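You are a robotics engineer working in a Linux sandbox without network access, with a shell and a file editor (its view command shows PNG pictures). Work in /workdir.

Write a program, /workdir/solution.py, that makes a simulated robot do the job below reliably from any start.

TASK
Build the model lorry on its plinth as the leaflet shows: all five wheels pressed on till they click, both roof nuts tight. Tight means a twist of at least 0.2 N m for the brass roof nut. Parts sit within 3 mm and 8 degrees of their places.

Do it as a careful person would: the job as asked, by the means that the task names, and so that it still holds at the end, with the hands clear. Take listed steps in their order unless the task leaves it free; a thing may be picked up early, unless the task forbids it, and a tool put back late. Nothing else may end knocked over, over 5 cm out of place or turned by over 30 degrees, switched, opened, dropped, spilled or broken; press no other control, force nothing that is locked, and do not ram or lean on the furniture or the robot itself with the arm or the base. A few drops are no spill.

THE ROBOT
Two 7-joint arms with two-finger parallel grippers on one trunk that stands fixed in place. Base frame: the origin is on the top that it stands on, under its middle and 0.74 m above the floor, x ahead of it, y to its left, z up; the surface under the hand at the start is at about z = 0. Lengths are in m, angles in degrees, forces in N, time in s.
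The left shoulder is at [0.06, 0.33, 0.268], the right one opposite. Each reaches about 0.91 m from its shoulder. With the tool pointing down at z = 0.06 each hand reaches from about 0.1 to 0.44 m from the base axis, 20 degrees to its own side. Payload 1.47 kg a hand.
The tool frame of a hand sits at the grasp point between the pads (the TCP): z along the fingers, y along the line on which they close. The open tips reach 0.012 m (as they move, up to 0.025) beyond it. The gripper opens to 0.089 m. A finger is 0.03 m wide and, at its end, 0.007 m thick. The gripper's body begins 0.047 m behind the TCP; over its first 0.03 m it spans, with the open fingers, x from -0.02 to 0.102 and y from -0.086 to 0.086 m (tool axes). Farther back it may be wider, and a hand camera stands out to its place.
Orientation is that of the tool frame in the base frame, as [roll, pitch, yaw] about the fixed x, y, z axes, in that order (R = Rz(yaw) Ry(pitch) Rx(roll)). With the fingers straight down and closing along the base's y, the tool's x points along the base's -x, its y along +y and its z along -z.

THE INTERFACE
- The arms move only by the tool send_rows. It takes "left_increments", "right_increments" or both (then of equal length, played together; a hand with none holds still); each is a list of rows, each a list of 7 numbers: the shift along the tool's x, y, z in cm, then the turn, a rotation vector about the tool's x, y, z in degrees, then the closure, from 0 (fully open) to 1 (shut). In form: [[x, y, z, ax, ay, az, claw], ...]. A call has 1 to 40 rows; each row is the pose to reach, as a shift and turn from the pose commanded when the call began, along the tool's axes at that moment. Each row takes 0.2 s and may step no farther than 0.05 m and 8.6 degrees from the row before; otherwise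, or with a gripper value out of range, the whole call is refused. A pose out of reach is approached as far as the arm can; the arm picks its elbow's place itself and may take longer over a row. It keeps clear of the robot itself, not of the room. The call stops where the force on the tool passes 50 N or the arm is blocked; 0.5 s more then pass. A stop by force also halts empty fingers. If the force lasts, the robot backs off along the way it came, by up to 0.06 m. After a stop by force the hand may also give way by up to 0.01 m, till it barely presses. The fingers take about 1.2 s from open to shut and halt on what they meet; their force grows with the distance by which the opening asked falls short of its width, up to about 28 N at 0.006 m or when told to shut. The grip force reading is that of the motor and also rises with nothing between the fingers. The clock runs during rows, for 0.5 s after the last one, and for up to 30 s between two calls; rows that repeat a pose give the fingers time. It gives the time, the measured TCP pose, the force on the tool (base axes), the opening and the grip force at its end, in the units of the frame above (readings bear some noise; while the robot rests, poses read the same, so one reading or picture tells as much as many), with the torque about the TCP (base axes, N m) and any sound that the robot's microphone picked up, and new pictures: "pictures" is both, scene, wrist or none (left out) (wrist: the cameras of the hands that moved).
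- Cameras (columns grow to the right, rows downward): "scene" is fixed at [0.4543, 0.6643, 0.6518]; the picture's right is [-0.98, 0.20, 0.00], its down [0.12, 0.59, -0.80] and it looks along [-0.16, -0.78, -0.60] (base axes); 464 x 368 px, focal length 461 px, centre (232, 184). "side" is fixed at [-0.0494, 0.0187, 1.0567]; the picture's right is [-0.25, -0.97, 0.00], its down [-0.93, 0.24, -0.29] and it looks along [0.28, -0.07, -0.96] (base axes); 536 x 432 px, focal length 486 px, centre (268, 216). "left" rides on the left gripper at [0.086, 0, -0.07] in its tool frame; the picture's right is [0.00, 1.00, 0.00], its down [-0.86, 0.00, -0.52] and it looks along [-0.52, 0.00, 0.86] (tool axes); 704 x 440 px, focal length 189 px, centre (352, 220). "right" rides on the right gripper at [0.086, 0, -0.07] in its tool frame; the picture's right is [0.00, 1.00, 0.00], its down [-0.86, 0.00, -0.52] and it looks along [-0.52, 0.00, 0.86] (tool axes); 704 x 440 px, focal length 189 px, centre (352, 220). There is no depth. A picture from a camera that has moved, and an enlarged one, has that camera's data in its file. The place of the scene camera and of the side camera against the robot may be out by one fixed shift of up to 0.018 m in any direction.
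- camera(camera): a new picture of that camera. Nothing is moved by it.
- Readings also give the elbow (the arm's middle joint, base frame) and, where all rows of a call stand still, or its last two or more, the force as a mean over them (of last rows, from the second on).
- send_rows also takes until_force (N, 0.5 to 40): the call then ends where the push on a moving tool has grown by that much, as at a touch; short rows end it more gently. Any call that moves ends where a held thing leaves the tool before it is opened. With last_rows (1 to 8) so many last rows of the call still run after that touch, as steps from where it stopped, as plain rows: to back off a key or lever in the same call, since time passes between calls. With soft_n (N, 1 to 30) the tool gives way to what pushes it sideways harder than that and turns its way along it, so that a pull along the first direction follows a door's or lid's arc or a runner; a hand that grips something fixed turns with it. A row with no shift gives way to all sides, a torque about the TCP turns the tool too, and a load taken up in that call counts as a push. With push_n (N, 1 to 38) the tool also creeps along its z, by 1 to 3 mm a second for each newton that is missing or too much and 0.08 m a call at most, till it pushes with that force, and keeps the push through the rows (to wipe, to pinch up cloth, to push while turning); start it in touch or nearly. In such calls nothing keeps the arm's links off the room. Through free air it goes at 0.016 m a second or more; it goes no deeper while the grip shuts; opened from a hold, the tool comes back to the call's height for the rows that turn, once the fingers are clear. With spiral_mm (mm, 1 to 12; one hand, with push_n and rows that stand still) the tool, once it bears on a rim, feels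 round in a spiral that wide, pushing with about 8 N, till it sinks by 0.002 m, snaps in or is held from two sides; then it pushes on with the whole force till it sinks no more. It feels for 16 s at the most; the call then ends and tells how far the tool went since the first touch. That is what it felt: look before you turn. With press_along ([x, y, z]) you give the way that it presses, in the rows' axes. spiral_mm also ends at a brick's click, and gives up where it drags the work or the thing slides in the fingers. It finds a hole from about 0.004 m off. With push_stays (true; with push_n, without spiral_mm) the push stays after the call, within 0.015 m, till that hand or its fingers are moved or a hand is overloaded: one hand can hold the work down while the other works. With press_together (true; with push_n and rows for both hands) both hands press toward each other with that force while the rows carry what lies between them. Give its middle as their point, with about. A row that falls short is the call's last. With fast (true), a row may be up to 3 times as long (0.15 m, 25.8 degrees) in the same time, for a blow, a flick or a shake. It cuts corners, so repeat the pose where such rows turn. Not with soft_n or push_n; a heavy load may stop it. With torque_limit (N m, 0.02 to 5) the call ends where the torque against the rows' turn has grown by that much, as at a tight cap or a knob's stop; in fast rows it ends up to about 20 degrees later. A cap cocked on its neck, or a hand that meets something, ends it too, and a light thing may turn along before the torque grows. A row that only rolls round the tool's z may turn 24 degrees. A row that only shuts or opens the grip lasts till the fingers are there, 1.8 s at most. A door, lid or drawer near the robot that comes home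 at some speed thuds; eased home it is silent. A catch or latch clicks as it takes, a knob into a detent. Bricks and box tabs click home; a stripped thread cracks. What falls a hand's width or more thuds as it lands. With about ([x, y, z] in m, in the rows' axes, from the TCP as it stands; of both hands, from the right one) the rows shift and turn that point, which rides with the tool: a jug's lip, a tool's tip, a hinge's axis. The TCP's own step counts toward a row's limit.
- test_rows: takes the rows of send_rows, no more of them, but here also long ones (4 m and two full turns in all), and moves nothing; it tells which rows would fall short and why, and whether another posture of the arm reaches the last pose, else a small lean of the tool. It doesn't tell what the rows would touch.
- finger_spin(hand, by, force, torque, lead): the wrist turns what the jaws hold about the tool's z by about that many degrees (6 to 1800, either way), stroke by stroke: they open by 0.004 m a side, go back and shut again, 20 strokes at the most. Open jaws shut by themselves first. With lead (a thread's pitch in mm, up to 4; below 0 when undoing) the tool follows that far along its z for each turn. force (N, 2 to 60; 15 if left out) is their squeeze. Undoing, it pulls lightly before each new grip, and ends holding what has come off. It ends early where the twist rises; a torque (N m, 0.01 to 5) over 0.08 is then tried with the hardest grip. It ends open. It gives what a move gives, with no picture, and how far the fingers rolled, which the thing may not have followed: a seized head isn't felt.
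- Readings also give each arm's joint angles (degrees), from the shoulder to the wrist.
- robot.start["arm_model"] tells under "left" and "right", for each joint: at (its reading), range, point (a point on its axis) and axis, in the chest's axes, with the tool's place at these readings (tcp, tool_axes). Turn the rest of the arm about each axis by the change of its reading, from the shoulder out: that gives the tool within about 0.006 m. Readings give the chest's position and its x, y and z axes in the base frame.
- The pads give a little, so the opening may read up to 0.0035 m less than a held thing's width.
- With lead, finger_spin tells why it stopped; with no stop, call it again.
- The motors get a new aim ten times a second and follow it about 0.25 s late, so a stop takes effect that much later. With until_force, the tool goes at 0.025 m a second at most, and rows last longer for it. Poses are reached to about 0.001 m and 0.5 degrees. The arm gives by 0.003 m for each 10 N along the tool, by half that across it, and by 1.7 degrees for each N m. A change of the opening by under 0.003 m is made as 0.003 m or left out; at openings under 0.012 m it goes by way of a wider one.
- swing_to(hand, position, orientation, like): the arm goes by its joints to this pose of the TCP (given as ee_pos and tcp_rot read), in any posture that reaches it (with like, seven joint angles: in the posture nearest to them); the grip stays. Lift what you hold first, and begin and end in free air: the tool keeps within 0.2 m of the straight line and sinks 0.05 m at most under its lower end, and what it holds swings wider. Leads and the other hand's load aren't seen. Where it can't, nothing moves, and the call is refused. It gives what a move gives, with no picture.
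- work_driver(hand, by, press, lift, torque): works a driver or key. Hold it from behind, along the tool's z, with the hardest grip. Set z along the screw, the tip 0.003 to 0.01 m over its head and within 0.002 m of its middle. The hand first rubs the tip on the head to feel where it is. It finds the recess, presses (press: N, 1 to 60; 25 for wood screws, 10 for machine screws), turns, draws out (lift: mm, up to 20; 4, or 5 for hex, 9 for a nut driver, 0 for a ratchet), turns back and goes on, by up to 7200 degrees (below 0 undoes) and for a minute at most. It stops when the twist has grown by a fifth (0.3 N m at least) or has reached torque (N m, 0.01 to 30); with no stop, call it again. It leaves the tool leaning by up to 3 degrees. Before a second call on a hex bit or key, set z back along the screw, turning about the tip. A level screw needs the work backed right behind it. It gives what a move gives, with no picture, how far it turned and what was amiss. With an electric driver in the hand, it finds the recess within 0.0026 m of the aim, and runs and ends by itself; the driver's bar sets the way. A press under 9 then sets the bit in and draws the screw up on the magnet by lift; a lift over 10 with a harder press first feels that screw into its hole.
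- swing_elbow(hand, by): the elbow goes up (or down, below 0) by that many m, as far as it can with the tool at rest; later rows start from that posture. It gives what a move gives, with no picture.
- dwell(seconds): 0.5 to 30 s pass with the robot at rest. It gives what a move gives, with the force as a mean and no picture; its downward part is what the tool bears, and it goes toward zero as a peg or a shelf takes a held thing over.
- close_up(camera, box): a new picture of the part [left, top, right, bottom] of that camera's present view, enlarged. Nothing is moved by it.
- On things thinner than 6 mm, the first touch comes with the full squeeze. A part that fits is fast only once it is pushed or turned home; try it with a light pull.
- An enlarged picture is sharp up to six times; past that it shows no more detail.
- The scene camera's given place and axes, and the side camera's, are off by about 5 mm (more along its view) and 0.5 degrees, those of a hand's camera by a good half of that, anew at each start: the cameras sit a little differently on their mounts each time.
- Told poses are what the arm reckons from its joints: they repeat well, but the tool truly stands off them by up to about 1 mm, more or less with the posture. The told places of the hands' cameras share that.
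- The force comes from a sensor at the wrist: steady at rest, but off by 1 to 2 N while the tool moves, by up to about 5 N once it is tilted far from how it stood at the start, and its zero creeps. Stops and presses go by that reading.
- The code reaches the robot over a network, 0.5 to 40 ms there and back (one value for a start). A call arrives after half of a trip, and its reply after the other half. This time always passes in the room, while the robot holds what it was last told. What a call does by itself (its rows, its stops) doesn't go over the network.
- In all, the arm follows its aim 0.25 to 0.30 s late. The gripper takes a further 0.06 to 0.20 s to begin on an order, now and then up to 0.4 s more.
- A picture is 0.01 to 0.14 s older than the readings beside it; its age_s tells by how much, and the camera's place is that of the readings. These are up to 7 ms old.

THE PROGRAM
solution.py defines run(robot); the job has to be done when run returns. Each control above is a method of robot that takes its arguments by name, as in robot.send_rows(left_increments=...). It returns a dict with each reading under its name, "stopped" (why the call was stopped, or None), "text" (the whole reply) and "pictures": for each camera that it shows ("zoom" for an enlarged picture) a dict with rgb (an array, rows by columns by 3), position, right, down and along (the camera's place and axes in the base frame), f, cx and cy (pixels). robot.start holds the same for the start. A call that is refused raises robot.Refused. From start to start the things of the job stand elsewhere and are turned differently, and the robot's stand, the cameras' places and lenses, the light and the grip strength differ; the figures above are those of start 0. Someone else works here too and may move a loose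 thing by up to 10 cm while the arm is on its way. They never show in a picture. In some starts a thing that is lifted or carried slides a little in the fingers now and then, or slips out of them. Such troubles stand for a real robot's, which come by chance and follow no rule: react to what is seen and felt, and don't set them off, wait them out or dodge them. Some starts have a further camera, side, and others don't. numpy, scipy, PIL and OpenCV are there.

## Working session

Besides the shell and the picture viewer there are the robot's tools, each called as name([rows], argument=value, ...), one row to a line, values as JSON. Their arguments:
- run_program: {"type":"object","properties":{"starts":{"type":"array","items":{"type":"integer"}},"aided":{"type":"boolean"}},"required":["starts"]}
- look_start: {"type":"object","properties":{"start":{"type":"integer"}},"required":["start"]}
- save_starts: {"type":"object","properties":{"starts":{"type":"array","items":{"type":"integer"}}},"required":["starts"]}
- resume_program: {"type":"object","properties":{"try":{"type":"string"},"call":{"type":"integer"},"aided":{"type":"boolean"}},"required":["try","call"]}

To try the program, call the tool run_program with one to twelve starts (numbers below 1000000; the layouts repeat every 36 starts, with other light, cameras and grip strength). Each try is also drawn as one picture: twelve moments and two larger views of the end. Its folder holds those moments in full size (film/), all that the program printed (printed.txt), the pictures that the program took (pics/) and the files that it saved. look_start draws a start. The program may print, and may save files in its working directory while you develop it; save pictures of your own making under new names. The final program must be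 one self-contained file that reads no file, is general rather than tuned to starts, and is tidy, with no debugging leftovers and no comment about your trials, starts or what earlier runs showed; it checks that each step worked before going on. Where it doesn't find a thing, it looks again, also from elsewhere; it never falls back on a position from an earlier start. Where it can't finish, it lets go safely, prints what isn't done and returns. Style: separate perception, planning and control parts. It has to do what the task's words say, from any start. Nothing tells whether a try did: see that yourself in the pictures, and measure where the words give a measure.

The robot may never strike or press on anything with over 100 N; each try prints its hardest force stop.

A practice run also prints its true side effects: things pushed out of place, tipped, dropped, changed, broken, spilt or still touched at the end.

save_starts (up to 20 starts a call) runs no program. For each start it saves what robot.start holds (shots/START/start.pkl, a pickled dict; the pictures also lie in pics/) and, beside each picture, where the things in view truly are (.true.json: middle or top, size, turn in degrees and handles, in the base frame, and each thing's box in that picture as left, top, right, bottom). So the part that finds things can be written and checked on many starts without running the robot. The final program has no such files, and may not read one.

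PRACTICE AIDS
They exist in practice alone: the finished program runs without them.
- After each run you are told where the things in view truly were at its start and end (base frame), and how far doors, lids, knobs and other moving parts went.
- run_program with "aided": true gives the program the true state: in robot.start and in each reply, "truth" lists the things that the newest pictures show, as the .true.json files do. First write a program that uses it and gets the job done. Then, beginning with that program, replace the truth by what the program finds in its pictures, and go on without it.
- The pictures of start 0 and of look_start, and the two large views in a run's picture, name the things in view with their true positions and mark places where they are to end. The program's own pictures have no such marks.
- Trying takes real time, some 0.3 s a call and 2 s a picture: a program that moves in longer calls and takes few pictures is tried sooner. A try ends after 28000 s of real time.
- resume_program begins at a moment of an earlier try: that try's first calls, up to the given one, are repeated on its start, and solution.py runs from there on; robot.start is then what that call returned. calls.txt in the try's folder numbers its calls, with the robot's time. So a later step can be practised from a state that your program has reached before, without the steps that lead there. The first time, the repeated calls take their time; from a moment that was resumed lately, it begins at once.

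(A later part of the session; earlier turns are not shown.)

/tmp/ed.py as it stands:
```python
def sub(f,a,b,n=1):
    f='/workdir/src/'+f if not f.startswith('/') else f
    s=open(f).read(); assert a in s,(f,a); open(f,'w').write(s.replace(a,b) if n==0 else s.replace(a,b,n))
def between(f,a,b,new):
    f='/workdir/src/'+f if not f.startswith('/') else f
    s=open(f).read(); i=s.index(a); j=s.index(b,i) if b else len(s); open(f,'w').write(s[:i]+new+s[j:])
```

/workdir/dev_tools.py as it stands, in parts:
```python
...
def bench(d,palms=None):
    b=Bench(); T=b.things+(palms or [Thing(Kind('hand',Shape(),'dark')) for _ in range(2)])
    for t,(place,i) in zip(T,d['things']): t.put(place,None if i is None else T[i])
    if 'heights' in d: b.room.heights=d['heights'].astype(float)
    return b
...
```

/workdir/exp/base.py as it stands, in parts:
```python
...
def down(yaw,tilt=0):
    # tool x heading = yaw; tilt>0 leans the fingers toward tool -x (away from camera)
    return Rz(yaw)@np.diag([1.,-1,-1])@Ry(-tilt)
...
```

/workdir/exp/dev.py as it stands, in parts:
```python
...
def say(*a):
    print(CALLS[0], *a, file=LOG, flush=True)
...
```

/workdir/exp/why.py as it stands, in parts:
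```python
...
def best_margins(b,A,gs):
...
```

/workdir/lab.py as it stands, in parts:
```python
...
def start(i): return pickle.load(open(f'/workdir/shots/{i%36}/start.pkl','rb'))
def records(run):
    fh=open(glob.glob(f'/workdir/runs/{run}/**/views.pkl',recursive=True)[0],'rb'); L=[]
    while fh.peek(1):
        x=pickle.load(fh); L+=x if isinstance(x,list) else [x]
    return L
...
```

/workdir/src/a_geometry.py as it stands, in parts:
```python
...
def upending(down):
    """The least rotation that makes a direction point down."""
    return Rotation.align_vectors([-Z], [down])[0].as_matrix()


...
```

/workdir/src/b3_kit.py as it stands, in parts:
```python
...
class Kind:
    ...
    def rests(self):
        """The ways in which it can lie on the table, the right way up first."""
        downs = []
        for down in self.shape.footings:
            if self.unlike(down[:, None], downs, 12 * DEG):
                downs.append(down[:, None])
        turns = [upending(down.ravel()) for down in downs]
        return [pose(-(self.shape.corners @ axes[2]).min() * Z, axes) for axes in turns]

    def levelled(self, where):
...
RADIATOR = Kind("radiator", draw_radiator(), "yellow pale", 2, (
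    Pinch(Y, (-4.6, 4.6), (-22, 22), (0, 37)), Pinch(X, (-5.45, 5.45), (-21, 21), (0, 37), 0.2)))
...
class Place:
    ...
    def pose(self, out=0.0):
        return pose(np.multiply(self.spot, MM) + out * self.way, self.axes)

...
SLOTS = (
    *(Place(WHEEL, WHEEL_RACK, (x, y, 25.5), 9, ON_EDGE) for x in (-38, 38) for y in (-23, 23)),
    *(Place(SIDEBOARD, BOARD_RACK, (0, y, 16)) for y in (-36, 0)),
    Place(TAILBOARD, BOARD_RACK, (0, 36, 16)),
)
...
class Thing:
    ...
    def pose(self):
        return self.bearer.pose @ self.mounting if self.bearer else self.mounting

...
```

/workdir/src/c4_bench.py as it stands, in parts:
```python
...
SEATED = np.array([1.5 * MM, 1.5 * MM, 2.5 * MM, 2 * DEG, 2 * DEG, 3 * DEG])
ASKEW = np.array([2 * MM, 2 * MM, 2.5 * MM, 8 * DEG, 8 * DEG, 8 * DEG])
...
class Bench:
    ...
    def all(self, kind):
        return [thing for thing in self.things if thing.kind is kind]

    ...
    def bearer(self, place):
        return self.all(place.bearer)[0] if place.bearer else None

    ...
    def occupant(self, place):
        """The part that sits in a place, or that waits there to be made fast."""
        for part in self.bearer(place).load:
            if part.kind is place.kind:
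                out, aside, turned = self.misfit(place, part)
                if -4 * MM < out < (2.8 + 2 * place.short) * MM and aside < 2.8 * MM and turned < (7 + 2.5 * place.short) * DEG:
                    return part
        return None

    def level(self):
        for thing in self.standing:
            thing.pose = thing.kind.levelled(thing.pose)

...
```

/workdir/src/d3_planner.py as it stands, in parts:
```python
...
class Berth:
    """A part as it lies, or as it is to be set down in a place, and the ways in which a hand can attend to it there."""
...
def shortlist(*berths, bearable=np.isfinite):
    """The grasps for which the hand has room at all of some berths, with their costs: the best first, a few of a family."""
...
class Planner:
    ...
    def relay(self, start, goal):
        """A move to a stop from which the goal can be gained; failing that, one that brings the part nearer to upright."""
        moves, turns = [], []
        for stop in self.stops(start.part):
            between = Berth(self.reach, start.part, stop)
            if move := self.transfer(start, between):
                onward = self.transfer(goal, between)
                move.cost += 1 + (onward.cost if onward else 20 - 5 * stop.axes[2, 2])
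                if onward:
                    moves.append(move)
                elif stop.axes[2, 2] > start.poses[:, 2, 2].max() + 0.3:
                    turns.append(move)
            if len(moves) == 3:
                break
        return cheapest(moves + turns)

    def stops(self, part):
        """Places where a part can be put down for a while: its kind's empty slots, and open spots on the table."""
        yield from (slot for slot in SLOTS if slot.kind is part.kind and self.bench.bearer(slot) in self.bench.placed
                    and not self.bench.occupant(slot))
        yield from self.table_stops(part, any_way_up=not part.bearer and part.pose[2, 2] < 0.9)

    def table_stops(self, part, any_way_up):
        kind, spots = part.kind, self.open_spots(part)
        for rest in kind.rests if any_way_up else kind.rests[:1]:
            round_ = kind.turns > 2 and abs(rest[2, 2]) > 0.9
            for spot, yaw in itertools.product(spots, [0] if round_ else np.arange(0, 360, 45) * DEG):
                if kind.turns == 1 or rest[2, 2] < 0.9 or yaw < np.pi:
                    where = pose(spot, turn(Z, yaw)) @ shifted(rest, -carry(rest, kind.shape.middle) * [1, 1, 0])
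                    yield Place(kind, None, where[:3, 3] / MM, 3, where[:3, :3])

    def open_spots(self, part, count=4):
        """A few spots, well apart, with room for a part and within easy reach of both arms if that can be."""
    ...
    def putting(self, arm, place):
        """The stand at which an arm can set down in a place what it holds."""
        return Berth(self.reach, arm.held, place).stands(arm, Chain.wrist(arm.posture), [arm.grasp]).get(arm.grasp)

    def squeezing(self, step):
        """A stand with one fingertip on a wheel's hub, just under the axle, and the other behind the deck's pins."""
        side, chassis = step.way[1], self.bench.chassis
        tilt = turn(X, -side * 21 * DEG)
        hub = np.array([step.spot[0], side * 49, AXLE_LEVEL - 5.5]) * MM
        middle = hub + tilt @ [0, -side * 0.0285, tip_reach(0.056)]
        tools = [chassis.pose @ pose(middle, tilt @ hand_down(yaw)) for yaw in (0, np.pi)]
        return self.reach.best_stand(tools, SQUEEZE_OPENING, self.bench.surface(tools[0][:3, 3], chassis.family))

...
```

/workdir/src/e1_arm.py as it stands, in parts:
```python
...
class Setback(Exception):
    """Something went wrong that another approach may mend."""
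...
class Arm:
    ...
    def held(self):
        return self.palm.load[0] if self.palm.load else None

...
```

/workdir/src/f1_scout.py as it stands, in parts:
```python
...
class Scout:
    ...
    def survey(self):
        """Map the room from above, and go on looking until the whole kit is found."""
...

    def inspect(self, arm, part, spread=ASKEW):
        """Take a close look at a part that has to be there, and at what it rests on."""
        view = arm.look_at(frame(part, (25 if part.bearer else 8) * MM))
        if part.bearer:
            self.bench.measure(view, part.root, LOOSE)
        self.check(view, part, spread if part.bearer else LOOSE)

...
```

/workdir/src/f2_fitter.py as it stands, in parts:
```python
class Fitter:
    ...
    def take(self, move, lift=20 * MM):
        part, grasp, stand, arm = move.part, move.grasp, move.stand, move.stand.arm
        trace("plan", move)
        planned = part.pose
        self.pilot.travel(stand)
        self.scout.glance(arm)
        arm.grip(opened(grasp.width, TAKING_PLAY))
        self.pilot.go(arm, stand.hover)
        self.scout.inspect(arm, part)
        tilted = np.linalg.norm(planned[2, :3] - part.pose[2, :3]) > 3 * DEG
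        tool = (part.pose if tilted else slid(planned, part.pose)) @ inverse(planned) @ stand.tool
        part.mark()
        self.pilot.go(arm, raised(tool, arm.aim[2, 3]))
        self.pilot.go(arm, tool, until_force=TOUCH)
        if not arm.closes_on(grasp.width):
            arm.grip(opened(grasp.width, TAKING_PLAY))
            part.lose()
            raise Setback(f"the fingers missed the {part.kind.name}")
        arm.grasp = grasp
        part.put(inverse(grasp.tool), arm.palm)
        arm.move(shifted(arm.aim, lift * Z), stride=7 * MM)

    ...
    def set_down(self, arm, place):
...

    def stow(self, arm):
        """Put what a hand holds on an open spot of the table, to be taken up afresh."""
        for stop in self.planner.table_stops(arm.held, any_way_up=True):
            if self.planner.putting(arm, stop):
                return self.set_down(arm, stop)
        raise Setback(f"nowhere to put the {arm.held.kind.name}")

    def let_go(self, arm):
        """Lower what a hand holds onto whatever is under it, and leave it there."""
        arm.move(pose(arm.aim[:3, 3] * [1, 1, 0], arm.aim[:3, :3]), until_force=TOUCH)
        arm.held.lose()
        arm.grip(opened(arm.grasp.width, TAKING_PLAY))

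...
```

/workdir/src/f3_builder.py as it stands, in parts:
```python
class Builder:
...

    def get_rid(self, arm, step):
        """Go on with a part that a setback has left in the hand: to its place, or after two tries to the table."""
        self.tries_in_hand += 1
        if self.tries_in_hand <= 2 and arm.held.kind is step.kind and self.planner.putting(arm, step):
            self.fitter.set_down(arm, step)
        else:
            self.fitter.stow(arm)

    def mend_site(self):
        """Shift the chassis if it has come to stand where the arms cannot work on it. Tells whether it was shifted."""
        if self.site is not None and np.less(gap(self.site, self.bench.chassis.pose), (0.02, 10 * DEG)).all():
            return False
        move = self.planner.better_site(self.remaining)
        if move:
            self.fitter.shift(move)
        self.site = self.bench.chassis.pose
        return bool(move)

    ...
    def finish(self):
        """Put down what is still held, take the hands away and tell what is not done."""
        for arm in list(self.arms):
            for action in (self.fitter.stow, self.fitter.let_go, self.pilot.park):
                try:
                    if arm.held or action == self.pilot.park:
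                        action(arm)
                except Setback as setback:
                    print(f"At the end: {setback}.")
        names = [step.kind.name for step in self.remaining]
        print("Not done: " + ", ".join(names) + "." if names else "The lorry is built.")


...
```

```bash
cd /workdir && python - <<'EOF'
from ed import *
between('d3_planner.py','    def stops(self, part):','            round_ =','''    def stops(self, part, rests):
        """Places where a part can be put down for a while: its kind's empty slots, and open spots on the table."""
        kind, spots = part.kind, self.open_spots(part)
        yield from (slot for slot in SLOTS if slot.kind is kind and self.bench.bearer(slot) in self.bench.placed
                    and not self.bench.occupant(slot))
        for rest in rests:
''')
sub('d3_planner.py','''        moves, turns = [], []
        for stop in self.stops(start.part):
''','''        part, moves, turns = start.part, [], []
        upright = part.bearer or part.pose[2, 2] > 0.9
        for stop in self.stops(part, part.kind.rests[:1] if upright else part.kind.rests):
''')
sub('d3_planner.py','between = Berth(self.reach, start.part, stop)','between = Berth(self.reach, part, stop)')
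sub('d3_planner.py','''    def squeezing(self, step):''','''    def stowing(self, arm):
        """Places where an arm can be rid of what it holds: a slot, a steady rest, or at worst just as it is held."""
        part = arm.held
        stops = self.stops(part, [*part.kind.rests, part.kind.resting(part.pose[:3, :3])])
        for _, alike in itertools.groupby(stops, key=lambda stop: stop.bearer):
            yield from itertools.islice((stop for stop in alike if self.putting(arm, stop)), 1)

    def squeezing(self, step):''')
sub('b3_kit.py','''        turns = [upending(down.ravel()) for down in downs]
        return [pose(-(self.shape.corners @ axes[2]).min() * Z, axes) for axes in turns]
''','''        return [self.resting(upending(down.ravel())) for down in downs]

    def resting(self, axes):
        return pose(-(self.shape.corners @ axes[2]).min() * Z, axes)
''')
between('f2_fitter.py','    def stow(self, arm):','    def let_go(self','')
between('f3_builder.py','    def get_rid(self','    def mend_site','''    def get_rid(self, arm, step=None):
        """Go on with a part that a setback has left in the hand: two more tries at its place, then a stop for it."""
        again = step and arm.held.kind is step.kind and self.planner.putting(arm, step)
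        places = [step] * 2 * bool(again) + list(self.planner.stowing(arm))
        if not places:
            raise Setback(f"nowhere to put the {arm.held.kind.name}")
        self.tries_in_hand += 1
        self.fitter.set_down(arm, places[min(self.tries_in_hand, len(places)) - 1])

''')
sub('f3_builder.py','(self.fitter.stow, self.fitter.let_go, self.pilot.park)','(self.get_rid, self.fitter.let_go, self.pilot.park)')
sub('f2_fitter.py','        self.scout.inspect(arm, part)\n','        self.scout.inspect(arm, part, SEATED if any(self.bench.occupant(slot) is part for slot in SLOTS) else ASKEW)\n')
sub('f1_scout.py','def inspect(self, arm, part, spread=ASKEW):','def inspect(self, arm, part, spread):')
sub('c4_bench.py','''        for part in self.bearer(place).load:
            if part.kind is place.kind:''','''        for part in self.bearer(place).load:
            if part.kind is place.kind and part in self.placed:''')
EOF
cat > exp/s1.py <<'EOF'
def main(b):
    b.scout.survey(); say('crests', np.array(b.scout.crests), 'lost', [t.kind.name for t in b.bench.lost])
EOF
./mk.sh exp/s1.py; cat exp/feas.py
```

```text
from lab import *
import dev_tools as D
def short(s): return s.arm.side[0]+('%.0f'%(np.arccos(min(1,-s.tool[2,2]))/DEG) if s.tool[2,2]>-.999 else '')+('f' if abs(s.above[4])>2 else '')+('^' if np.hypot(*(s.gate-s.tool)[:2,3])>.01 else '')
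def check(b,tag,verbose=False):
    out=[]; t0=time.time(); B=b.bench; B.level()
    m=b.planner.better_site(b.remaining)
    if m:
        d=m.place.pose()[:3,3]-B.chassis.pose[:3,3]; out.append('SHIFT(%.0f,%.0f,%.0f %s %.0fs)'%(d[0]/MM,d[1]/MM,heading(m.place.pose()@inverse(B.chassis.pose))/DEG,short(m.stand),time.time()-t0)); B.chassis.pose=m.place.pose()
    elif time.time()-t0>20: out.append('site %.0fs'%(time.time()-t0))
    for step in b.remaining:
        for k in range(3):
            parts=[t for t in B.all(step.kind) if t not in b.fitted.values() and t in B.placed]
            if not parts: break
            t1=time.time(); m=b.planner.next_move(parts,step)
            if not m: out.append('[NO %s]'%step.kind.name); parts[0].put(step.pose(),B.bearer(step)); b.fitted[step]=parts[0]; break
            if verbose: print('  ',step.kind.name,short(m.stand),'w %.1f'%(m.grasp.width/MM),'tip',(carry(m.grasp.tool,tip_reach(m.grasp.width)*Z)/MM).round(),'flaw %.2f cost %.2f'%(m.grasp.flaw,m.cost),'%.1fs'%(time.time()-t1))
            out.append(short(m.stand)+('' if m.place is step else '>slot' if m.place.bearer else '>table')+('(%.1f)'%m.cost if m.cost>2 else '')); b.arms.sort(key=lambda a:a is not m.stand.arm)
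            m.part.put(m.place.pose(),B.bearer(m.place))
            if m.place is step: b.fitted[step]=m.part; break
        f={WHEEL:b.planner.squeezing,STEERING_WHEEL:b.planner.pressing,NUT:b.planner.screwing}.get(step.kind)
        if f:
            s=f(step)
            if not s: out.append('[FAST]')
            elif s.cost>1.5 or 0<s.sweep<4: out.append('{%s %.1f %.0f}'%(short(s),s.cost,s.sweep/DEG))
    print(tag,' '.join(out),'%.0fs'%(time.time()-t0),flush=True)
if __name__=='__main__':
  for a in sys.argv[1:]:
    if a!='-v': check(D.from_truth(int(a)) if a.isdigit() else D.builder(a,34 if a=='018_start0' else 'end'),a,'-v' in sys.argv)
```

run_program(starts=[2,9,12,15,23,24])

```text
start 2: the program ran to its end; ended at 54 s after 55 calls; force stops 0; side effects: none; picture: runs/033_start2/film.png
truly, at the start (base frame, m): lorry chassis middle [0.31, -0.35, 0.067], turned -90.0 degrees; small clockwork unit middle [0.425, -0.041, 0.019], turned 126.0 degrees; teal bonnet middle [0.183, -0.372, 0.016], turned 86.0 degrees; brass radiator middle [0.353, 0.027, 0.021], turned 164.0 degrees; red cab seat middle [0.41, -0.243, 0.02], turned 62.0 degrees; cream cab roof middle [0.423, -0.374, 0.005], turned 128.0 degrees; wooden load bed middle [0.401, -0.604, 0.025], turned -98.0 degrees; teal sideboard middle [0.063, -0.471, 0.024], turned -97.0 degrees; teal sideboard middle [0.099, -0.476, 0.024], turned -97.0 degrees; cream tailboard middle [0.135, -0.481, 0.024], turned -97.0 degrees; lorry wheel middle [0.204, -0.091, 0.026], turned -96.0 degrees; lorry wheel middle [0.196, -0.167, 0.026], turned -96.0 degrees; lorry wheel middle [0.25, -0.096, 0.026], turned -96.0 degrees; lorry wheel middle [0.241, -0.172, 0.026], turned -96.0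 degrees; steering wheel middle [0.509, -0.067, 0.005], turned 157.0 degrees; brass roof nut middle [0.509, -0.695, 0.007], turned -128.0 degrees
truly, at the end (base frame, m): lorry chassis middle [0.31, -0.35, 0.067], turned -90.0 degrees; small clockwork unit middle [0.425, -0.041, 0.019], turned 126.0 degrees; teal bonnet middle [0.183, -0.372, 0.016], turned 86.0 degrees; brass radiator middle [0.353, 0.027, 0.021], turned 164.0 degrees; red cab seat middle [0.41, -0.243, 0.02], turned 62.0 degrees; cream cab roof middle [0.423, -0.374, 0.005], turned 128.0 degrees; wooden load bed middle [0.401, -0.604, 0.025], turned -98.0 degrees; teal sideboard middle [0.063, -0.471, 0.024], turned -97.0 degrees; teal sideboard middle [0.099, -0.476, 0.024], turned -97.0 degrees; cream tailboard middle [0.135, -0.481, 0.024], turned -97.0 degrees; lorry wheel middle [0.204, -0.091, 0.026], turned -96.0 degrees; lorry wheel middle [0.196, -0.167, 0.026], turned -96.0 degrees; lorry wheel middle [0.25, -0.096, 0.026], turned -96.0 degrees; lorry wheel middle [0.241, -0.172, 0.026], turned -96.0 degrees; steering wheel middle [0.509, -0.067, 0.005], turned 157.0 degrees; brass roof nut middle [0.509, -0.695, 0.007], turned -128.0 degrees

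start 9: the program ran to its end; ended at 52 s after 57 calls; force stops 0; side effects: none; picture: runs/033_start9/film.png
truly, at the start (base frame, m): lorry chassis middle [0.22, -0.372, 0.067], turned -81.0 degrees; small clockwork unit middle [0.471, -0.276, 0.019], turned -36.0 degrees; teal bonnet middle [0.354, -0.419, 0.016], turned 79.0 degrees; brass radiator middle [0.566, -0.107, 0.021], turned -31.0 degrees; red cab seat middle [0.448, -0.062, 0.02], turned -47.0 degrees; cream cab roof middle [0.439, -0.455, 0.005], turned 15.0 degrees; wooden load bed middle [0.458, -0.666, 0.025], turned -177.0 degrees; teal sideboard middle [0.235, -0.644, 0.024], turned -84.0 degrees; teal sideboard middle [0.271, -0.64, 0.024], turned -84.0 degrees; cream tailboard middle [0.307, -0.636, 0.024], turned -84.0 degrees; lorry wheel middle [0.267, -0.107, 0.026], turned -67.0 degrees; lorry wheel middle [0.296, -0.177, 0.026], turned -67.0 degrees; lorry wheel middle [0.309, -0.089, 0.026], turned -67.0 degrees; lorry wheel middle [0.338, -0.159, 0.026], turned -67.0 degrees; steering wheel middle [0.311, -0.014, 0.005], turned 142.0 degrees; brass roof nut middle [0.36, -0.49, 0.007], turned 40.0 degrees
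truly, at the end (base frame, m): lorry chassis middle [0.22, -0.372, 0.067], turned -81.0 degrees; small clockwork unit middle [0.471, -0.276, 0.019], turned -36.0 degrees; teal bonnet middle [0.354, -0.419, 0.016], turned 79.0 degrees; brass radiator middle [0.566, -0.107, 0.021], turned -31.0 degrees; red cab seat middle [0.448, -0.062, 0.02], turned -47.0 degrees; cream cab roof middle [0.439, -0.455, 0.005], turned 15.0 degrees; wooden load bed middle [0.458, -0.666, 0.025], turned -177.0 degrees; teal sideboard middle [0.235, -0.644, 0.024], turned -84.0 degrees; teal sideboard middle [0.271, -0.64, 0.024], turned -84.0 degrees; cream tailboard middle [0.307, -0.636, 0.024], turned -84.0 degrees; lorry wheel middle [0.267, -0.107, 0.026], turned -67.0 degrees; lorry wheel middle [0.296, -0.177, 0.026], turned -67.0 degrees; lorry wheel middle [0.309, -0.089, 0.026], turned -67.0 degrees; lorry wheel middle [0.338, -0.159, 0.026], turned -67.0 degrees; steering wheel middle [0.311, -0.014, 0.005], turned 142.0 degrees; brass roof nut middle [0.36, -0.49, 0.007], turned 40.0 degrees

start 12: the program ran to its end; ended at 43 s after 39 calls; force stops 0; side effects: none; picture: runs/033_start12/film.png
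truly, at the start (base frame, m): lorry chassis middle [0.279, -0.066, 0.067], turned -139.0 degrees; small clockwork unit middle [0.449, 0.226, 0.019], turned 164.0 degrees; teal bonnet middle [0.075, 0.075, 0.016], turned -91.0 degrees; brass radiator middle [0.561, 0.203, 0.021], turned 15.0 degrees; red cab seat middle [0.308, 0.295, 0.02], turned -35.0 degrees; cream cab roof middle [0.475, 0.025, 0.005], turned -86.0 degrees; wooden load bed middle [0.447, -0.293, 0.025], turned 113.0 degrees; teal sideboard middle [0.252, -0.256, 0.024], turned -111.0 degrees; teal sideboard middle [0.286, -0.268, 0.024], turned -111.0 degrees; cream tailboard middle [0.319, -0.281, 0.024], turned -111.0 degrees; lorry wheel middle [0.305, 0.198, 0.026], turned -106.0 degrees; lorry wheel middle [0.284, 0.125, 0.026], turned -106.0 degrees; lorry wheel middle [0.349, 0.186, 0.026], turned -106.0 degrees; lorry wheel middle [0.328, 0.112, 0.026], turned -106.0 degrees; steering wheel middle [0.649, 0.27, 0.005], turned 150.0 degrees; brass roof nut middle [0.578, -0.364, 0.007], turned -142.0 degrees
truly, at the end (base frame, m): lorry chassis middle [0.279, -0.066, 0.067], turned -139.0 degrees; small clockwork unit middle [0.449, 0.226, 0.019], turned 164.0 degrees; teal bonnet middle [0.075, 0.075, 0.016], turned -91.0 degrees; brass radiator middle [0.561, 0.203, 0.021], turned 15.0 degrees; red cab seat middle [0.308, 0.295, 0.02], turned -35.0 degrees; cream cab roof middle [0.475, 0.025, 0.005], turned -86.0 degrees; wooden load bed middle [0.447, -0.293, 0.025], turned 113.0 degrees; teal sideboard middle [0.252, -0.256, 0.024], turned -111.0 degrees; teal sideboard middle [0.286, -0.268, 0.024], turned -111.0 degrees; cream tailboard middle [0.319, -0.281, 0.024],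 turned -111.0 degrees; lorry wheel middle [0.305, 0.198, 0.026], turned -106.0 degrees; lorry wheel middle [0.284, 0.125, 0.026], turned -106.0 degrees; lorry wheel middle [0.349, 0.186, 0.026], turned -106.0 degrees; lorry wheel middle [0.328, 0.112, 0.026], turned -106.0 degrees; steering wheel middle [0.649, 0.27, 0.005], turned 150.0 degrees; brass roof nut middle [0.578, -0.364, 0.007], turned -142.0 degrees

start 15: the program ran to its end; ended at 42 s after 32 calls; force stops 0; side effects: none; picture: runs/033_start15/film.png
truly, at the start (base frame, m): lorry chassis middle [0.21, 0.0, 0.067], turned -90.0 degrees; small clockwork unit middle [0.028, 0.209, 0.019], turned 90.0 degrees; teal bonnet middle [-0.04, 0.112, 0.016], turned 179.0 degrees; brass radiator middle [0.405, 0.32, 0.021], turned 36.0 degrees; red cab seat middle [0.068, 0.064, 0.02], turned 119.0 degrees; cream cab roof middle [0.333, 0.033, 0.005], turned -98.0 degrees; wooden load bed middle [0.256, -0.402, 0.025], turned -59.0 degrees; teal sideboard middle [0.173, -0.264, 0.024], turned -81.0 degrees; teal sideboard middle [0.209, -0.258, 0.024], turned -81.0 degrees; cream tailboard middle [0.244, -0.252, 0.024], turned -81.0 degrees; lorry wheel middle [0.222, 0.317, 0.026], turned -104.0 degrees; lorry wheel middle [0.204, 0.243, 0.026], turned -104.0 degrees; lorry wheel middle [0.267, 0.305, 0.026], turned -104.0 degrees; lorry wheel middle [0.248, 0.232, 0.026], turned -104.0 degrees; steering wheel middle [0.306, 0.159, 0.005], turned 55.0 degrees; brass roof nut middle [0.316, -0.131, 0.007], turned 28.0 degrees
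truly, at the end (base frame, m): lorry chassis middle [0.21, 0.0, 0.067], turned -90.0 degrees; small clockwork unit middle [0.028, 0.209, 0.019], turned 90.0 degrees; teal bonnet middle [-0.04, 0.112, 0.016], turned 179.0 degrees; brass radiator middle [0.405, 0.32, 0.021], turned 36.0 degrees; red cab seat middle [0.068, 0.064, 0.02], turned 119.0 degrees; cream cab roof middle [0.333, 0.033, 0.005], turned -98.0 degrees; wooden load bed middle [0.256, -0.402, 0.025], turned -59.0 degrees; teal sideboard middle [0.173, -0.264, 0.024], turned -81.0 degrees; teal sideboard middle [0.209, -0.258, 0.024], turned -81.0 degrees; cream tailboard middle [0.244, -0.252, 0.024], turned -81.0 degrees; lorry wheel middle [0.222, 0.317, 0.026], turned -104.0 degrees; lorry wheel middle [0.204, 0.243, 0.026], turned -104.0 degrees; lorry wheel middle [0.267, 0.305, 0.026], turned -104.0 degrees; lorry wheel middle [0.248, 0.232, 0.026], turned -104.0 degrees; steering wheel middle [0.306, 0.159, 0.005], turned 55.0 degrees; brass roof nut middle [0.316, -0.131, 0.007], turned 28.0 degrees

start 23: the program ran to its end; ended at 44 s after 44 calls; force stops 0; side effects: none; picture: runs/033_start23/film.png
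truly, at the start (base frame, m): lorry chassis middle [0.36, -0.35, 0.067], turned -90.0 degrees; small clockwork unit middle [0.133, -0.244, 0.019], turned -130.0 degrees; teal bonnet middle [0.58, -0.087, 0.016], turned 149.0 degrees; brass radiator middle [0.177, 0.025, 0.021], turned -64.0 degrees; red cab seat middle [0.157, -0.183, 0.02], turned -98.0 degrees; cream cab roof middle [0.469, -0.414, 0.005], turned 1.0 degrees; wooden load bed middle [0.214, -0.387, 0.025], turned 164.0 degrees; teal sideboard middle [0.119, -0.508, 0.024], turned -104.0 degrees; teal sideboard middle [0.154, -0.516, 0.024], turned -104.0 degrees; cream tailboard middle [0.189, -0.525, 0.024], turned -104.0 degrees; lorry wheel middle [0.238, -0.077, 0.026], turned -54.0 degrees; lorry wheel middle [0.282, -0.139, 0.026], turned -54.0 degrees; lorry wheel middle [0.276, -0.051, 0.026], turned -54.0 degrees; lorry wheel middle [0.32, -0.112, 0.026], turned -54.0 degrees; steering wheel middle [0.397, -0.114, 0.005], turned -77.0 degrees; brass roof nut middle [0.49, -0.572, 0.007], turned -111.0 degrees
truly, at the end (base frame, m): lorry chassis middle [0.36, -0.35, 0.067], turned -90.0 degrees; small clockwork unit middle [0.133, -0.244, 0.019], turned -130.0 degrees; teal bonnet middle [0.58, -0.087, 0.016], turned 149.0 degrees; brass radiator middle [0.177, 0.025, 0.021], turned -64.0 degrees; red cab seat middle [0.157, -0.183, 0.02], turned -98.0 degrees; cream cab roof middle [0.469, -0.414, 0.005], turned 1.0 degrees; wooden load bed middle [0.214, -0.387, 0.025], turned 164.0 degrees; teal sideboard middle [0.119, -0.508, 0.024], turned -104.0 degrees; teal sideboard middle [0.154, -0.516, 0.024], turned -104.0 degrees; cream tailboard middle [0.189, -0.525, 0.024],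 turned -104.0 degrees; lorry wheel middle [0.238, -0.077, 0.026], turned -54.0 degrees; lorry wheel middle [0.282, -0.139, 0.026], turned -54.0 degrees; lorry wheel middle [0.276, -0.051, 0.026], turned -54.0 degrees; lorry wheel middle [0.32, -0.112, 0.026], turned -54.0 degrees; steering wheel middle [0.397, -0.114, 0.005], turned -77.0 degrees; brass roof nut middle [0.49, -0.572, 0.007], turned -111.0 degrees

start 24: the program ran to its end; ended at 43 s after 35 calls; force stops 0; side effects: none; picture: runs/033_start24/film.png
truly, at the start (base frame, m): lorry chassis middle [0.221, -0.062, 0.067], turned 167.0 degrees; small clockwork unit middle [0.314, 0.275, 0.019], turned 98.0 degrees; teal bonnet middle [0.242, 0.094, 0.016], turned 171.0 degrees; brass radiator middle [0.389, -0.001, 0.021], turned -15.0 degrees; red cab seat middle [0.455, 0.33, 0.02], turned -167.0 degrees; cream cab roof middle [0.439, 0.106, 0.005], turned 107.0 degrees; wooden load bed middle [0.365, -0.368, 0.025], turned 163.0 degrees; teal sideboard middle [0.187, -0.298, 0.024], turned -74.0 degrees; teal sideboard middle [0.222, -0.288, 0.024], turned -74.0 degrees; cream tailboard middle [0.256, -0.278, 0.024], turned -74.0 degrees; lorry wheel middle [0.075, 0.226, 0.026], turned -92.0 degrees; lorry wheel middle [0.072, 0.15, 0.026], turned -92.0 degrees; lorry wheel middle [0.121, 0.224, 0.026], turned -92.0 degrees; lorry wheel middle [0.118, 0.148, 0.026], turned -92.0 degrees; steering wheel middle [0.309, 0.062, 0.005], turned 22.0 degrees; brass roof nut middle [0.463, -0.037, 0.007], turned 154.0 degrees
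truly, at the end (base frame, m): lorry chassis middle [0.221, -0.062, 0.067], turned 167.0 degrees; small clockwork unit middle [0.314, 0.275, 0.019], turned 98.0 degrees; teal bonnet middle [0.242, 0.094, 0.016], turned 171.0 degrees; brass radiator middle [0.389, -0.001, 0.021], turned -15.0 degrees; red cab seat middle [0.455, 0.33, 0.02], turned -167.0 degrees; cream cab roof middle [0.439, 0.106, 0.005], turned 107.0 degrees; wooden load bed middle [0.365, -0.368, 0.025], turned 163.0 degrees; teal sideboard middle [0.187, -0.298, 0.024], turned -74.0 degrees; teal sideboard middle [0.222, -0.288, 0.024], turned -74.0 degrees; cream tailboard middle [0.256, -0.278, 0.024], turned -74.0 degrees; lorry wheel middle [0.075, 0.226, 0.026], turned -92.0 degrees; lorry wheel middle [0.072, 0.15, 0.026], turned -92.0 degrees; lorry wheel middle [0.121, 0.224, 0.026], turned -92.0 degrees; lorry wheel middle [0.118, 0.148, 0.026], turned -92.0 degrees; steering wheel middle [0.309, 0.062, 0.005], turned 22.0 degrees; brass roof nut middle [0.463, -0.037, 0.007], turned 154.0 degrees
```

```bash
cd /workdir && for s in 2 9 12 15 23 24; do grep -A8 crests runs/033_start$s/log.txt | tr '\n' ' ' | cut -c1-260; echo; done; export OMP_NUM_THREADS=1; python -m exp.plan 033_start{2,9,12,15,23,24}; (timeout 500 python -m exp.feas 033_start{2,12,23} &  timeout 500 python -m exp.feas 033_start{15,24}; wait)
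```

```text
55 crests [] lost [] 55 END real 127 fitted 0 

57 crests [[ 0.58 -0.27  0.  ]] lost [] 57 END real 116 fitted 0 

39 crests [[0.59 0.14 0.  ]  [0.55 0.03 0.  ]] lost [] 39 END real 96 fitted 0 

32 crests [[0.41 0.   0.  ]  [0.38 0.41 0.  ]] lost [] 32 END real 86 fitted 0 

44 crests [[ 0.54 -0.35  0.  ]] lost [] 44 END real 103 fitted 0 

35 crests [[0.44 0.4  0.  ]  [0.5  0.11 0.  ]] lost [] 35 END real 96 fitted 0 

033_start15 r r r r^ r60^>table(4.5) r r15 r15>table(3.5) r r r15(2.7) rf(2.3) l l15^ l60^>slot(6.5) l15^ l60>table(5.6) r r rf(2.4) 42s
033_start2 site 22s l15 [FAST] l r15 [FAST] r15 r15 r15 r45^>table(3.9) l r r r15 rf(2.2) r15f(3.0) r15f^(3.2) r r r 69s
033_start12 r r l l r [NO radiator] r l30>table(3.9) l r r l15 l l r15 r l45^>table(4.0) l 30s
033_start24 r^ r30(2.7) r60^(4.0) [NO wheel] r r r l l r l15 l30^ l60^>slot(5.7) l30^ r r r30>table(3.4) l 81s
033_start23 l r r r [NO clockwork unit] r r r l15^(2.2) rf r15 rf r30 r15 r r 32s
```

View /workdir/v/m.png

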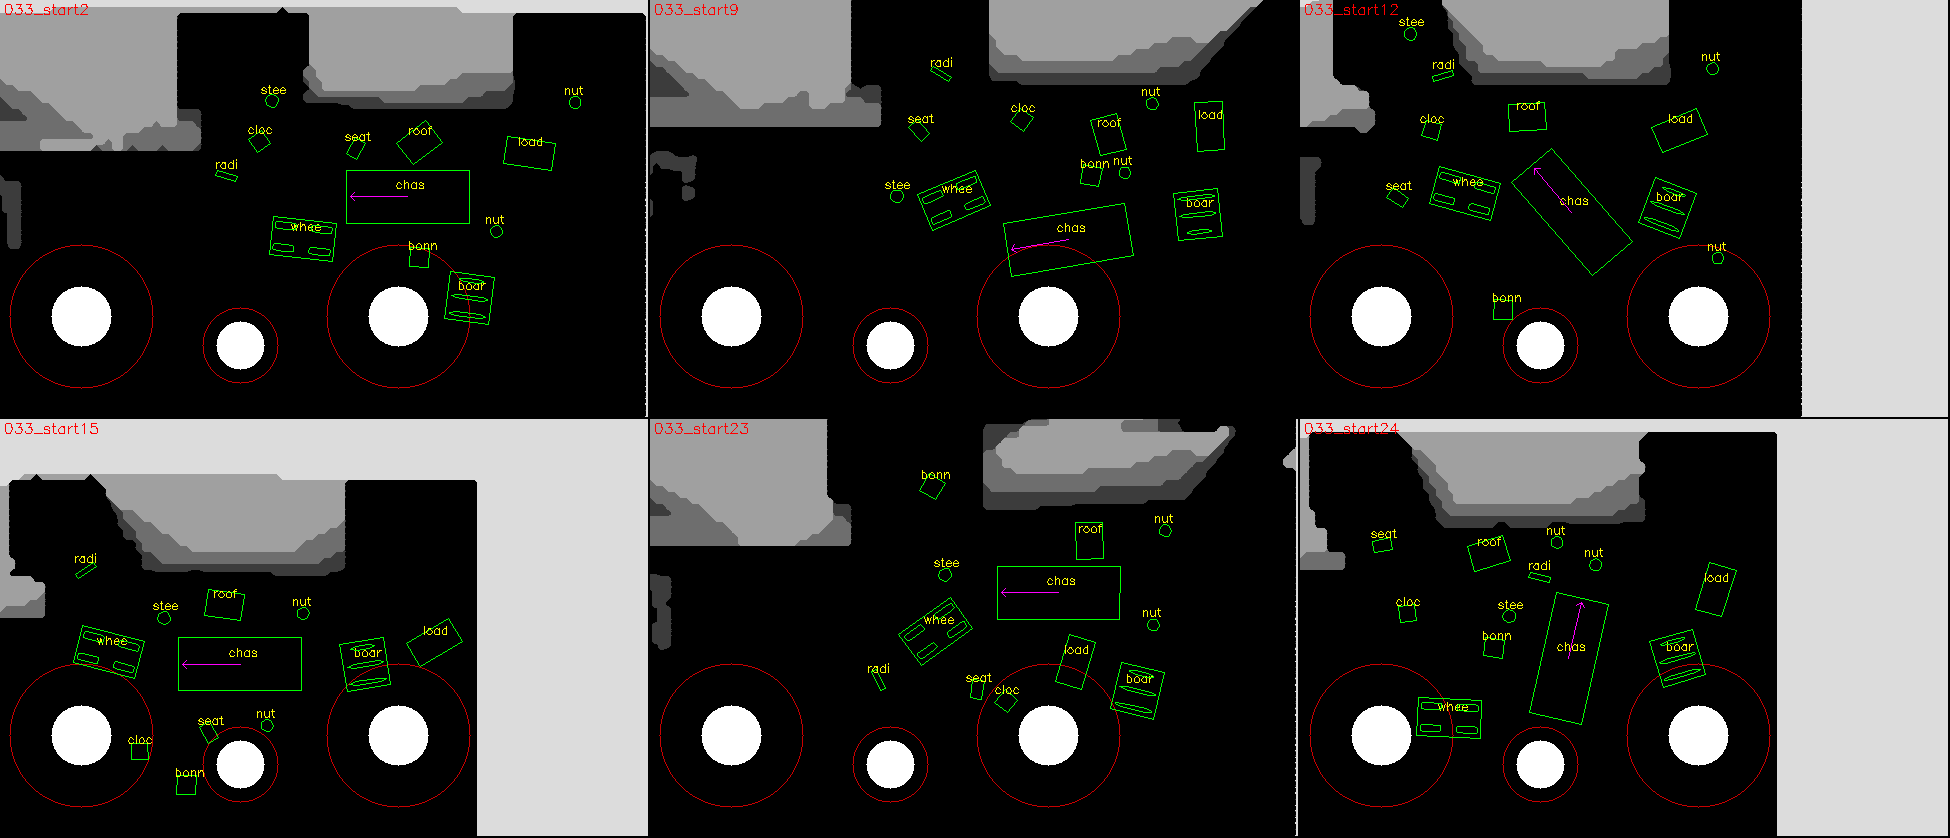

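```bash
cd /workdir && cat exp/why.py; export OMP_NUM_THREADS=1; timeout 300 python -m exp.why 033_start12 5 0 | head -30
```

```text
"""why.py run kind index step : why a part cannot be brought"""
from lab import *
import dev_tools as D
from exp.feas import short
def get(a): return D.from_truth(int(a)) if a.isdigit() else D.builder(a,34 if a=='018_start0' else 'end')
def why(b,part,step,n=8):
    A,B=Berth(b.reach,part),Berth(b.reach,part,step)
    print('part at',part.middle,'from feet',np.linalg.norm((part.middle-FEET)[:,:2],axis=1),'place',b.bench.where(step)[:3,3])
    for name,bs in (('start',(A,)),('goal',(B,)),('both',(A,B))):
        print(name)
        for c,g in itertools.islice(shortlist(*bs),n):
            row=[]
            for be in bs:
                row.append('|')
                for _,arm,w in b.reach.modes():
                    s=be.stands(arm,w,[g]).get(g); row.append('%s:%.1f'%(short(s),s.cost) if s else '-')
            print('  %.2f flaw %.2f w %.0f'%(c,g.flaw,g.width/MM),g.tool[:3,2].round(2),(carry(g.tool,tip_reach(g.width)*Z)/MM).round(),*row)
def parts_of(b,arm,postures):
    R=b.reach; other=R.other(arm).chain; c,r,inb=arm.chain.balls(postures)
    room=(b.bench.room.clearance(c)-r)
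    own=(np.linalg.norm(c[:,inb:,None]-arm.chain.column[:,:3],axis=-1)-arm.chain.column[:,3]).min(-1)-r[inb:]
    body=np.vstack([POLE_BALLS,other.column]); oth=(np.linalg.norm(c[:,:,None]-body[:,:3],axis=-1)-body[:,3]).min(-1)-r
    return room.min(1),own.min(1),oth.min(1),room.argmin(1),own.argmin(1)+inb
def best_margins(b,A,gs):
    for g in gs:
        tools=[t for t,_ in A.tools(g)]
        print('grasp',g.tool[:3,2].round(2),g.tool[:3,0].round(2),len(tools))
        for _,arm,w in b.reach.modes():
            for si,style in enumerate(Chain.STYLES[w]):
                best=None
                for ret in Reach.RETREATS:
                    P=np.array([[t,*b.reach._approach(t,ret)] for t in tools]); q,room=arm.chain.solve(P.reshape(-1,4,4),style); m=parts_of(b,arm,q)
                    sc=np.min([room*.06,*m[:3]],0).reshape(-1,4); i=sc.min(1).argmax(); j=4*i+sc[i].argmin()
                    if best is None or sc.min(1).max()>best[0]: best=(sc.min(1).max(),ret,j%4,room[j]/DEG,[x[j] for x in m],q[j])
                if best[0]>-.05: print('   ',arm.side,w,si,'ret',best[1],'at',best[2],'joint %.0f'%best[3],'room/own/other',(np.array(best[4][:3])/MM).round(),best[4][3:],(best[5]/DEG).round())
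if __name__=='__main__':
    b=get(sys.argv[1]); b.bench.level(); k=int(sys.argv[2]); step=LEAFLET[k]; parts=b.bench.all(step.kind); part=parts[int(sys.argv[3]) if len(sys.argv)>3 else 0]
    for s in LEAFLET[:k]:
        p=[t for t in b.bench.all(s.kind) if t not in b.fitted.values() and t is not part][0]; p.put(s.pose(),b.bench.bearer(s)); b.fitted[s]=p
    why(b,part,step)
part at [0.5612 0.2019 0.0209] from feet [0.5964 0.5173 0.7308] place [0.3612 0.0051 0.056 ]
start
  0.04 flaw 0.04 w 44 [ 0.  0. -1.] [0. 0. 3.] | - - - - - -
  0.05 flaw 0.05 w 44 [ 0.  0. -1.] [0. 0. 4.] | - - - - - -
  0.20 flaw 0.05 w 44 [ 0.26  0.   -0.97] [9. 0. 6.] | - - - - - -
  0.21 flaw 0.06 w 44 [ 0.26  0.   -0.97] [9. 0. 8.] | - - - - - -
  0.24 flaw 0.24 w 11 [ 0.  0. -1.] [0. 0. 3.] | - - - - - -
  0.25 flaw 0.25 w 11 [ 0.  0. -1.] [0. 0. 4.] | - - - - - -
  0.40 flaw 0.25 w 11 [ 0.   -0.26 -0.97] [ 0. -4.  6.] | - - - - - -
  0.41 flaw 0.26 w 11 [ 0.   -0.26 -0.97] [ 0. -4.  8.] | - - - - - -
goal
  0.07 flaw 0.07 w 44 [ 0.  0. -1.] [-8.  0.  4.] | r:0.2 l:0.0 - rf:0.3 - -
  0.08 flaw 0.08 w 44 [ 0.  0. -1.] [-8.  0.  8.] | r:0.2 l:0.0 - rf:0.3 - -
  0.21 flaw 0.06 w 44 [ 0.26  0.   -0.97] [2. 0. 5.] | r15:0.3 l15:0.4 r15f^:0.8 - l15f:0.6 -
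  0.21 flaw 0.06 w 44 [ 0.26  0.   -0.97] [9. 0. 8.] | r15:0.2 l15:0.2 r15f^:0.7 r15f:0.7 l15f:0.4 -
  0.43 flaw 0.06 w 44 [ 0.5   0.   -0.87] [10.  0. 12.] | r30:0.9 - - - - -
  0.44 flaw 0.07 w 44 [ 0.5   0.   -0.87] [3. 0. 9.] | r30:0.9 - - - - -
  0.52 flaw 0.06 w 44 [ 0.26  0.   -0.97] [2. 0. 5.] | r15:0.5 l15:0.6 r15f^:1.0 r15f:0.9 l15f:1.0 -
  0.52 flaw 0.06 w 44 [ 0.26  0.   -0.97] [9. 0. 8.] | r15:0.5 l15:0.5 r15f^:0.9 r15f:0.8 l15f:0.8 -
both
  0.07 flaw 0.07 w 44 [ 0.  0. -1.] [-8.  0.  4.] | - - - - - - | r:0.2 l:0.0 - rf:0.3 - -
  0.08 flaw 0.08 w 44 [ 0.  0. -1.] [-8.  0.  8.] | - - - - - - | r:0.2 l:0.0 - rf:0.3 - -
  0.36 flaw 0.06 w 44 [ 0.26  0.   -0.97] [9. 0. 8.] | - - - - - - | r15:0.2 l15:0.2 r15f^:0.7 r15f:0.7 l15f:0.4 -
  0.36 flaw 0.06 w 44 [ 0.26  0.   -0.97] [2. 0. 6.] | - - - - - - | r15:0.3 l15:0.4 r15f^:0.8 - l15f:0.6 -
  0.59 flaw 0.41 w 11 [ 0.  0. -1.] [  0. -12.  26.] | - - - - - - | r:0.2 l:0.2 - rf:0.5 - -
  0.62 flaw 0.44 w 11 [ 0.  0. -1.] [ 0. 18. 26.] | - - - - - - | r:0.2 l:0.2 - rf:0.5 - -
  0.75 flaw 0.45 w 11 [ 0.   -0.26 -0.97] [ 0.  8. 30.] | - - - - - - | r15:0.2 l15:0.2 r15f:0.5 r15f:0.4 - -
  0.80 flaw 0.06 w 44 [ 0.5   0.   -0.87] [10.  0. 12.] | - - - - - - | r30:0.9 - - - - -
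```

```bash
cd /workdir && cat > exp/t.py <<'EOF'
from exp.why import *
b=get('033_start12'); b.bench.level(); part=b.bench.all(RADIATOR)[0]; A=Berth(b.reach,part)
best_margins(b,A,[g for c,g in itertools.islice(shortlist(A),0,12,2)])
R=b.bench.room; i,j=((part.middle-R.CORNER)[:2]/R.CELL).round().astype(int)
print((R.heights[i-4:i+12,j-10:j+8][::-1,::-1]*100).round().astype(int))
print([ (d['call'],d['tool'][:3,3].round(2)) for d in records('033_start12') if d['f']<200])
EOF
OMP_NUM_THREADS=1 python -m exp.t;  OMP_NUM_THREADS=1 python -m exp.show 033_start12 36 37 38 39 35 34 33
```

```text
grasp [ 0.  0. -1.] [ 1. -0.  0.] 2
grasp [ 0.26  0.   -0.97] [ 0.97 -0.    0.26] 2
    right 0 0 ret 0.0 at 0 joint 35 room/own/other [-13. 393. 208.] [np.int64(12), np.int64(6)] [ 48.  59.   0.  65. -12.  45.  41.]
    right 0 1 ret 0.0 at 0 joint 32 room/own/other [-13. 398. 239.] [np.int64(12), np.int64(6)] [ 27.  66.  40.  62. -54.  56.  57.]
    right 0 2 ret 0.0 at 0 joint 33 room/own/other [-13. 395. 132.] [np.int64(12), np.int64(6)] [ 71.  66. -40.  63.  36.  49.  19.]
    left 0 0 ret 0.0 at 2 joint 55 room/own/other [-44. 243. 247.] [np.int64(3), np.int64(7)] [ 16.   8.   0. 126. -14.  34.  42.]
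    left 0 2 ret 0.0 at 3 joint 59 room/own/other [-38. 260. 243.] [np.int64(3), np.int64(7)] [ 56.   3. -40. 122.  -9.  44.  37.]
grasp [ 0.  0. -1.] [ 0. -1.  0.] 2
grasp [ 0.   -0.26 -0.97] [ 0.   -0.97  0.26] 2
    right 0 0 ret 0.0 at 0 joint 25 room/own/other [-16. 407. 214.] [np.int64(15), np.int64(6)] [ 43.  63.   0.  55.  16.  56. -70.]
    right 0 1 ret 0.0 at 0 joint 24 room/own/other [-16. 408. 243.] [np.int64(15), np.int64(6)] [ 24.  70.  40.  54. -28.  58. -53.]
    right 0 2 ret 0.0 at 0 joint 22 room/own/other [-16. 410. 166.] [np.int64(15), np.int64(6)] [ 61.  70. -40.  52.  56.  67. -83.]
    left 0 0 ret 0.0 at 3 joint 65 room/own/other [-25. 284. 248.] [np.int64(3), np.int64(7)] [  9.   5.   0. 116.  17.  54. -75.]
    left 0 1 ret 0.0 at 0 joint 57 room/own/other [-38. 254. 287.] [np.int64(3), np.int64(7)] [-30.  31.  40. 124. -12.  26. -59.]
    left 0 2 ret 0.0 at 3 joint 66 room/own/other [-20. 286. 241.] [np.int64(3), np.int64(7)] [ 48.   7. -40. 115.  23.  55. -79.]
grasp [ 0.5   0.   -0.87] [ 0.87 -0.    0.5 ] 2
    right 0 0 ret 0.0 at 0 joint 51 room/own/other [ -7. 360. 210.] [np.int64(10), np.int64(6)] [ 49.  52.   0.  81. -39.  26.  66.]
    right 0 1 ret 0.0 at 0 joint 48 room/own/other [ -7. 368. 246.] [np.int64(10), np.int64(6)] [ 23.  61.  40.  78. -78.  45.  80.]
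    right 0 2 ret 0.0 at 0 joint 52 room/own/other [ -7. 358.  97.] [np.int64(10), np.int64(6)] [ 80.  62. -40.  82.  31.  24.  23.]
    left 0 0 ret 0.0 at 2 joint 46 room/own/other [-12. 202. 247.] [np.int64(3), np.int64(7)] [ 16.   4.   0. 135. -46.  21.  72.]
    left 0 2 ret 0.0 at 3 joint 48 room/own/other [-16. 212. 251.] [np.int64(3), np.int64(7)] [ 58.  -4. -40. 133. -39.  30.  63.]
grasp [ 0.26  0.   -0.97] [-0.97  0.   -0.26] 2
    right 0 0 ret 0.0 at 0 joint 35 room/own/other [-13. 393. 208.] [np.int64(11), np.int64(6)] [  48.   59.    0.   65.  -12.   45. -139.]
    right 0 1 ret 0.0 at 0 joint 32 room/own/other [-13. 398. 239.] [np.int64(11), np.int64(6)] [  27.   66.   40.   62.  -54.   56. -122.]
    right 0 2 ret 0.0 at 0 joint 14 room/own/other [-13. 395. 132.] [np.int64(11), np.int64(6)] [  71.   66.  -40.   63.   36.   49. -161.]
    left 0 0 ret 0.0 at 2 joint 37 room/own/other [-44. 243. 247.] [np.int64(3), np.int64(7)] [  16.    8.    0.  126.  -14.   34. -138.]
    left 0 2 ret 0.0 at 3 joint 32 room/own/other [-38. 260. 243.] [np.int64(3), np.int64(7)] [  56.    3.  -40.  122.   -9.   44. -143.]
[[ 0  0  0  0  0  0  0  2 28 28 28 28 28 28 28 28 28 28]
 [ 0  0  0  0  0  0  0  1 19 21 28 28 28 28 28 28 28 28]
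 [ 0  0  0  0  0  0  0  0  6 19 21 24 28 28 28 28 28 28]
 [ 0  0  0  0  0  0  0  0  4 18 19 21 24 26 28 28 28 28]
 [ 0  0  0  0  0  0  0  0  1  8 16 19 21 25 26 28 28 28]
 [ 0  0  0  0  0  0  0  0  0  6 15 18 20 22 25 27 28 28]
 [ 0  0  0  0  0  0  0  0  0  4 10 15 18 20 22 25 27 28]
 [ 0  0  0  0  0  0  0  0  0  2  8 14 16 18 21 22 24 27]
 [ 0  0  0  0  0  0  0  0  0  0  6 11 14 15 18 20 24 25]
 [ 0  0  0  0  0  0  0  0  0  0  4  8 10 14 16 19 20 20]
 [ 0  0  0  0  0  0  0  0  0  0  0  6 10 12 14 15 15 15]
 [ 0  0  0  0  0  0  0  0  0  0  0  0  8  9  9  9  9  9]
 [ 0  0  0  0  0  0  0  0  0  0  0  0  4  4  4  4  4  4]
 [ 0  0  0  0  0  0  0  0  0  0  0  0  0  0  0  0  0  0]
 [ 0  0  0  0  0  0  0  0  0  0  0  0  0  0  0  0  0  0]
 [ 0  0  0  0  0  0  0  0  0  0  0  0  0  0  0  0  0  0]]
[(5, array([0.3 , 0.08, 0.34])), (13, array([0.3 , 0.08, 0.34])), (23, array([0.3 , 0.08, 0.34])), (31, array([ 0.3 , -0.33,  0.34])), (34, array([ 0.3 , -0.33,  0.34])), (37, array([ 0.3 , -0.33,  0.34])), (39, array([0.55, 0.03, 0.34]))]
```

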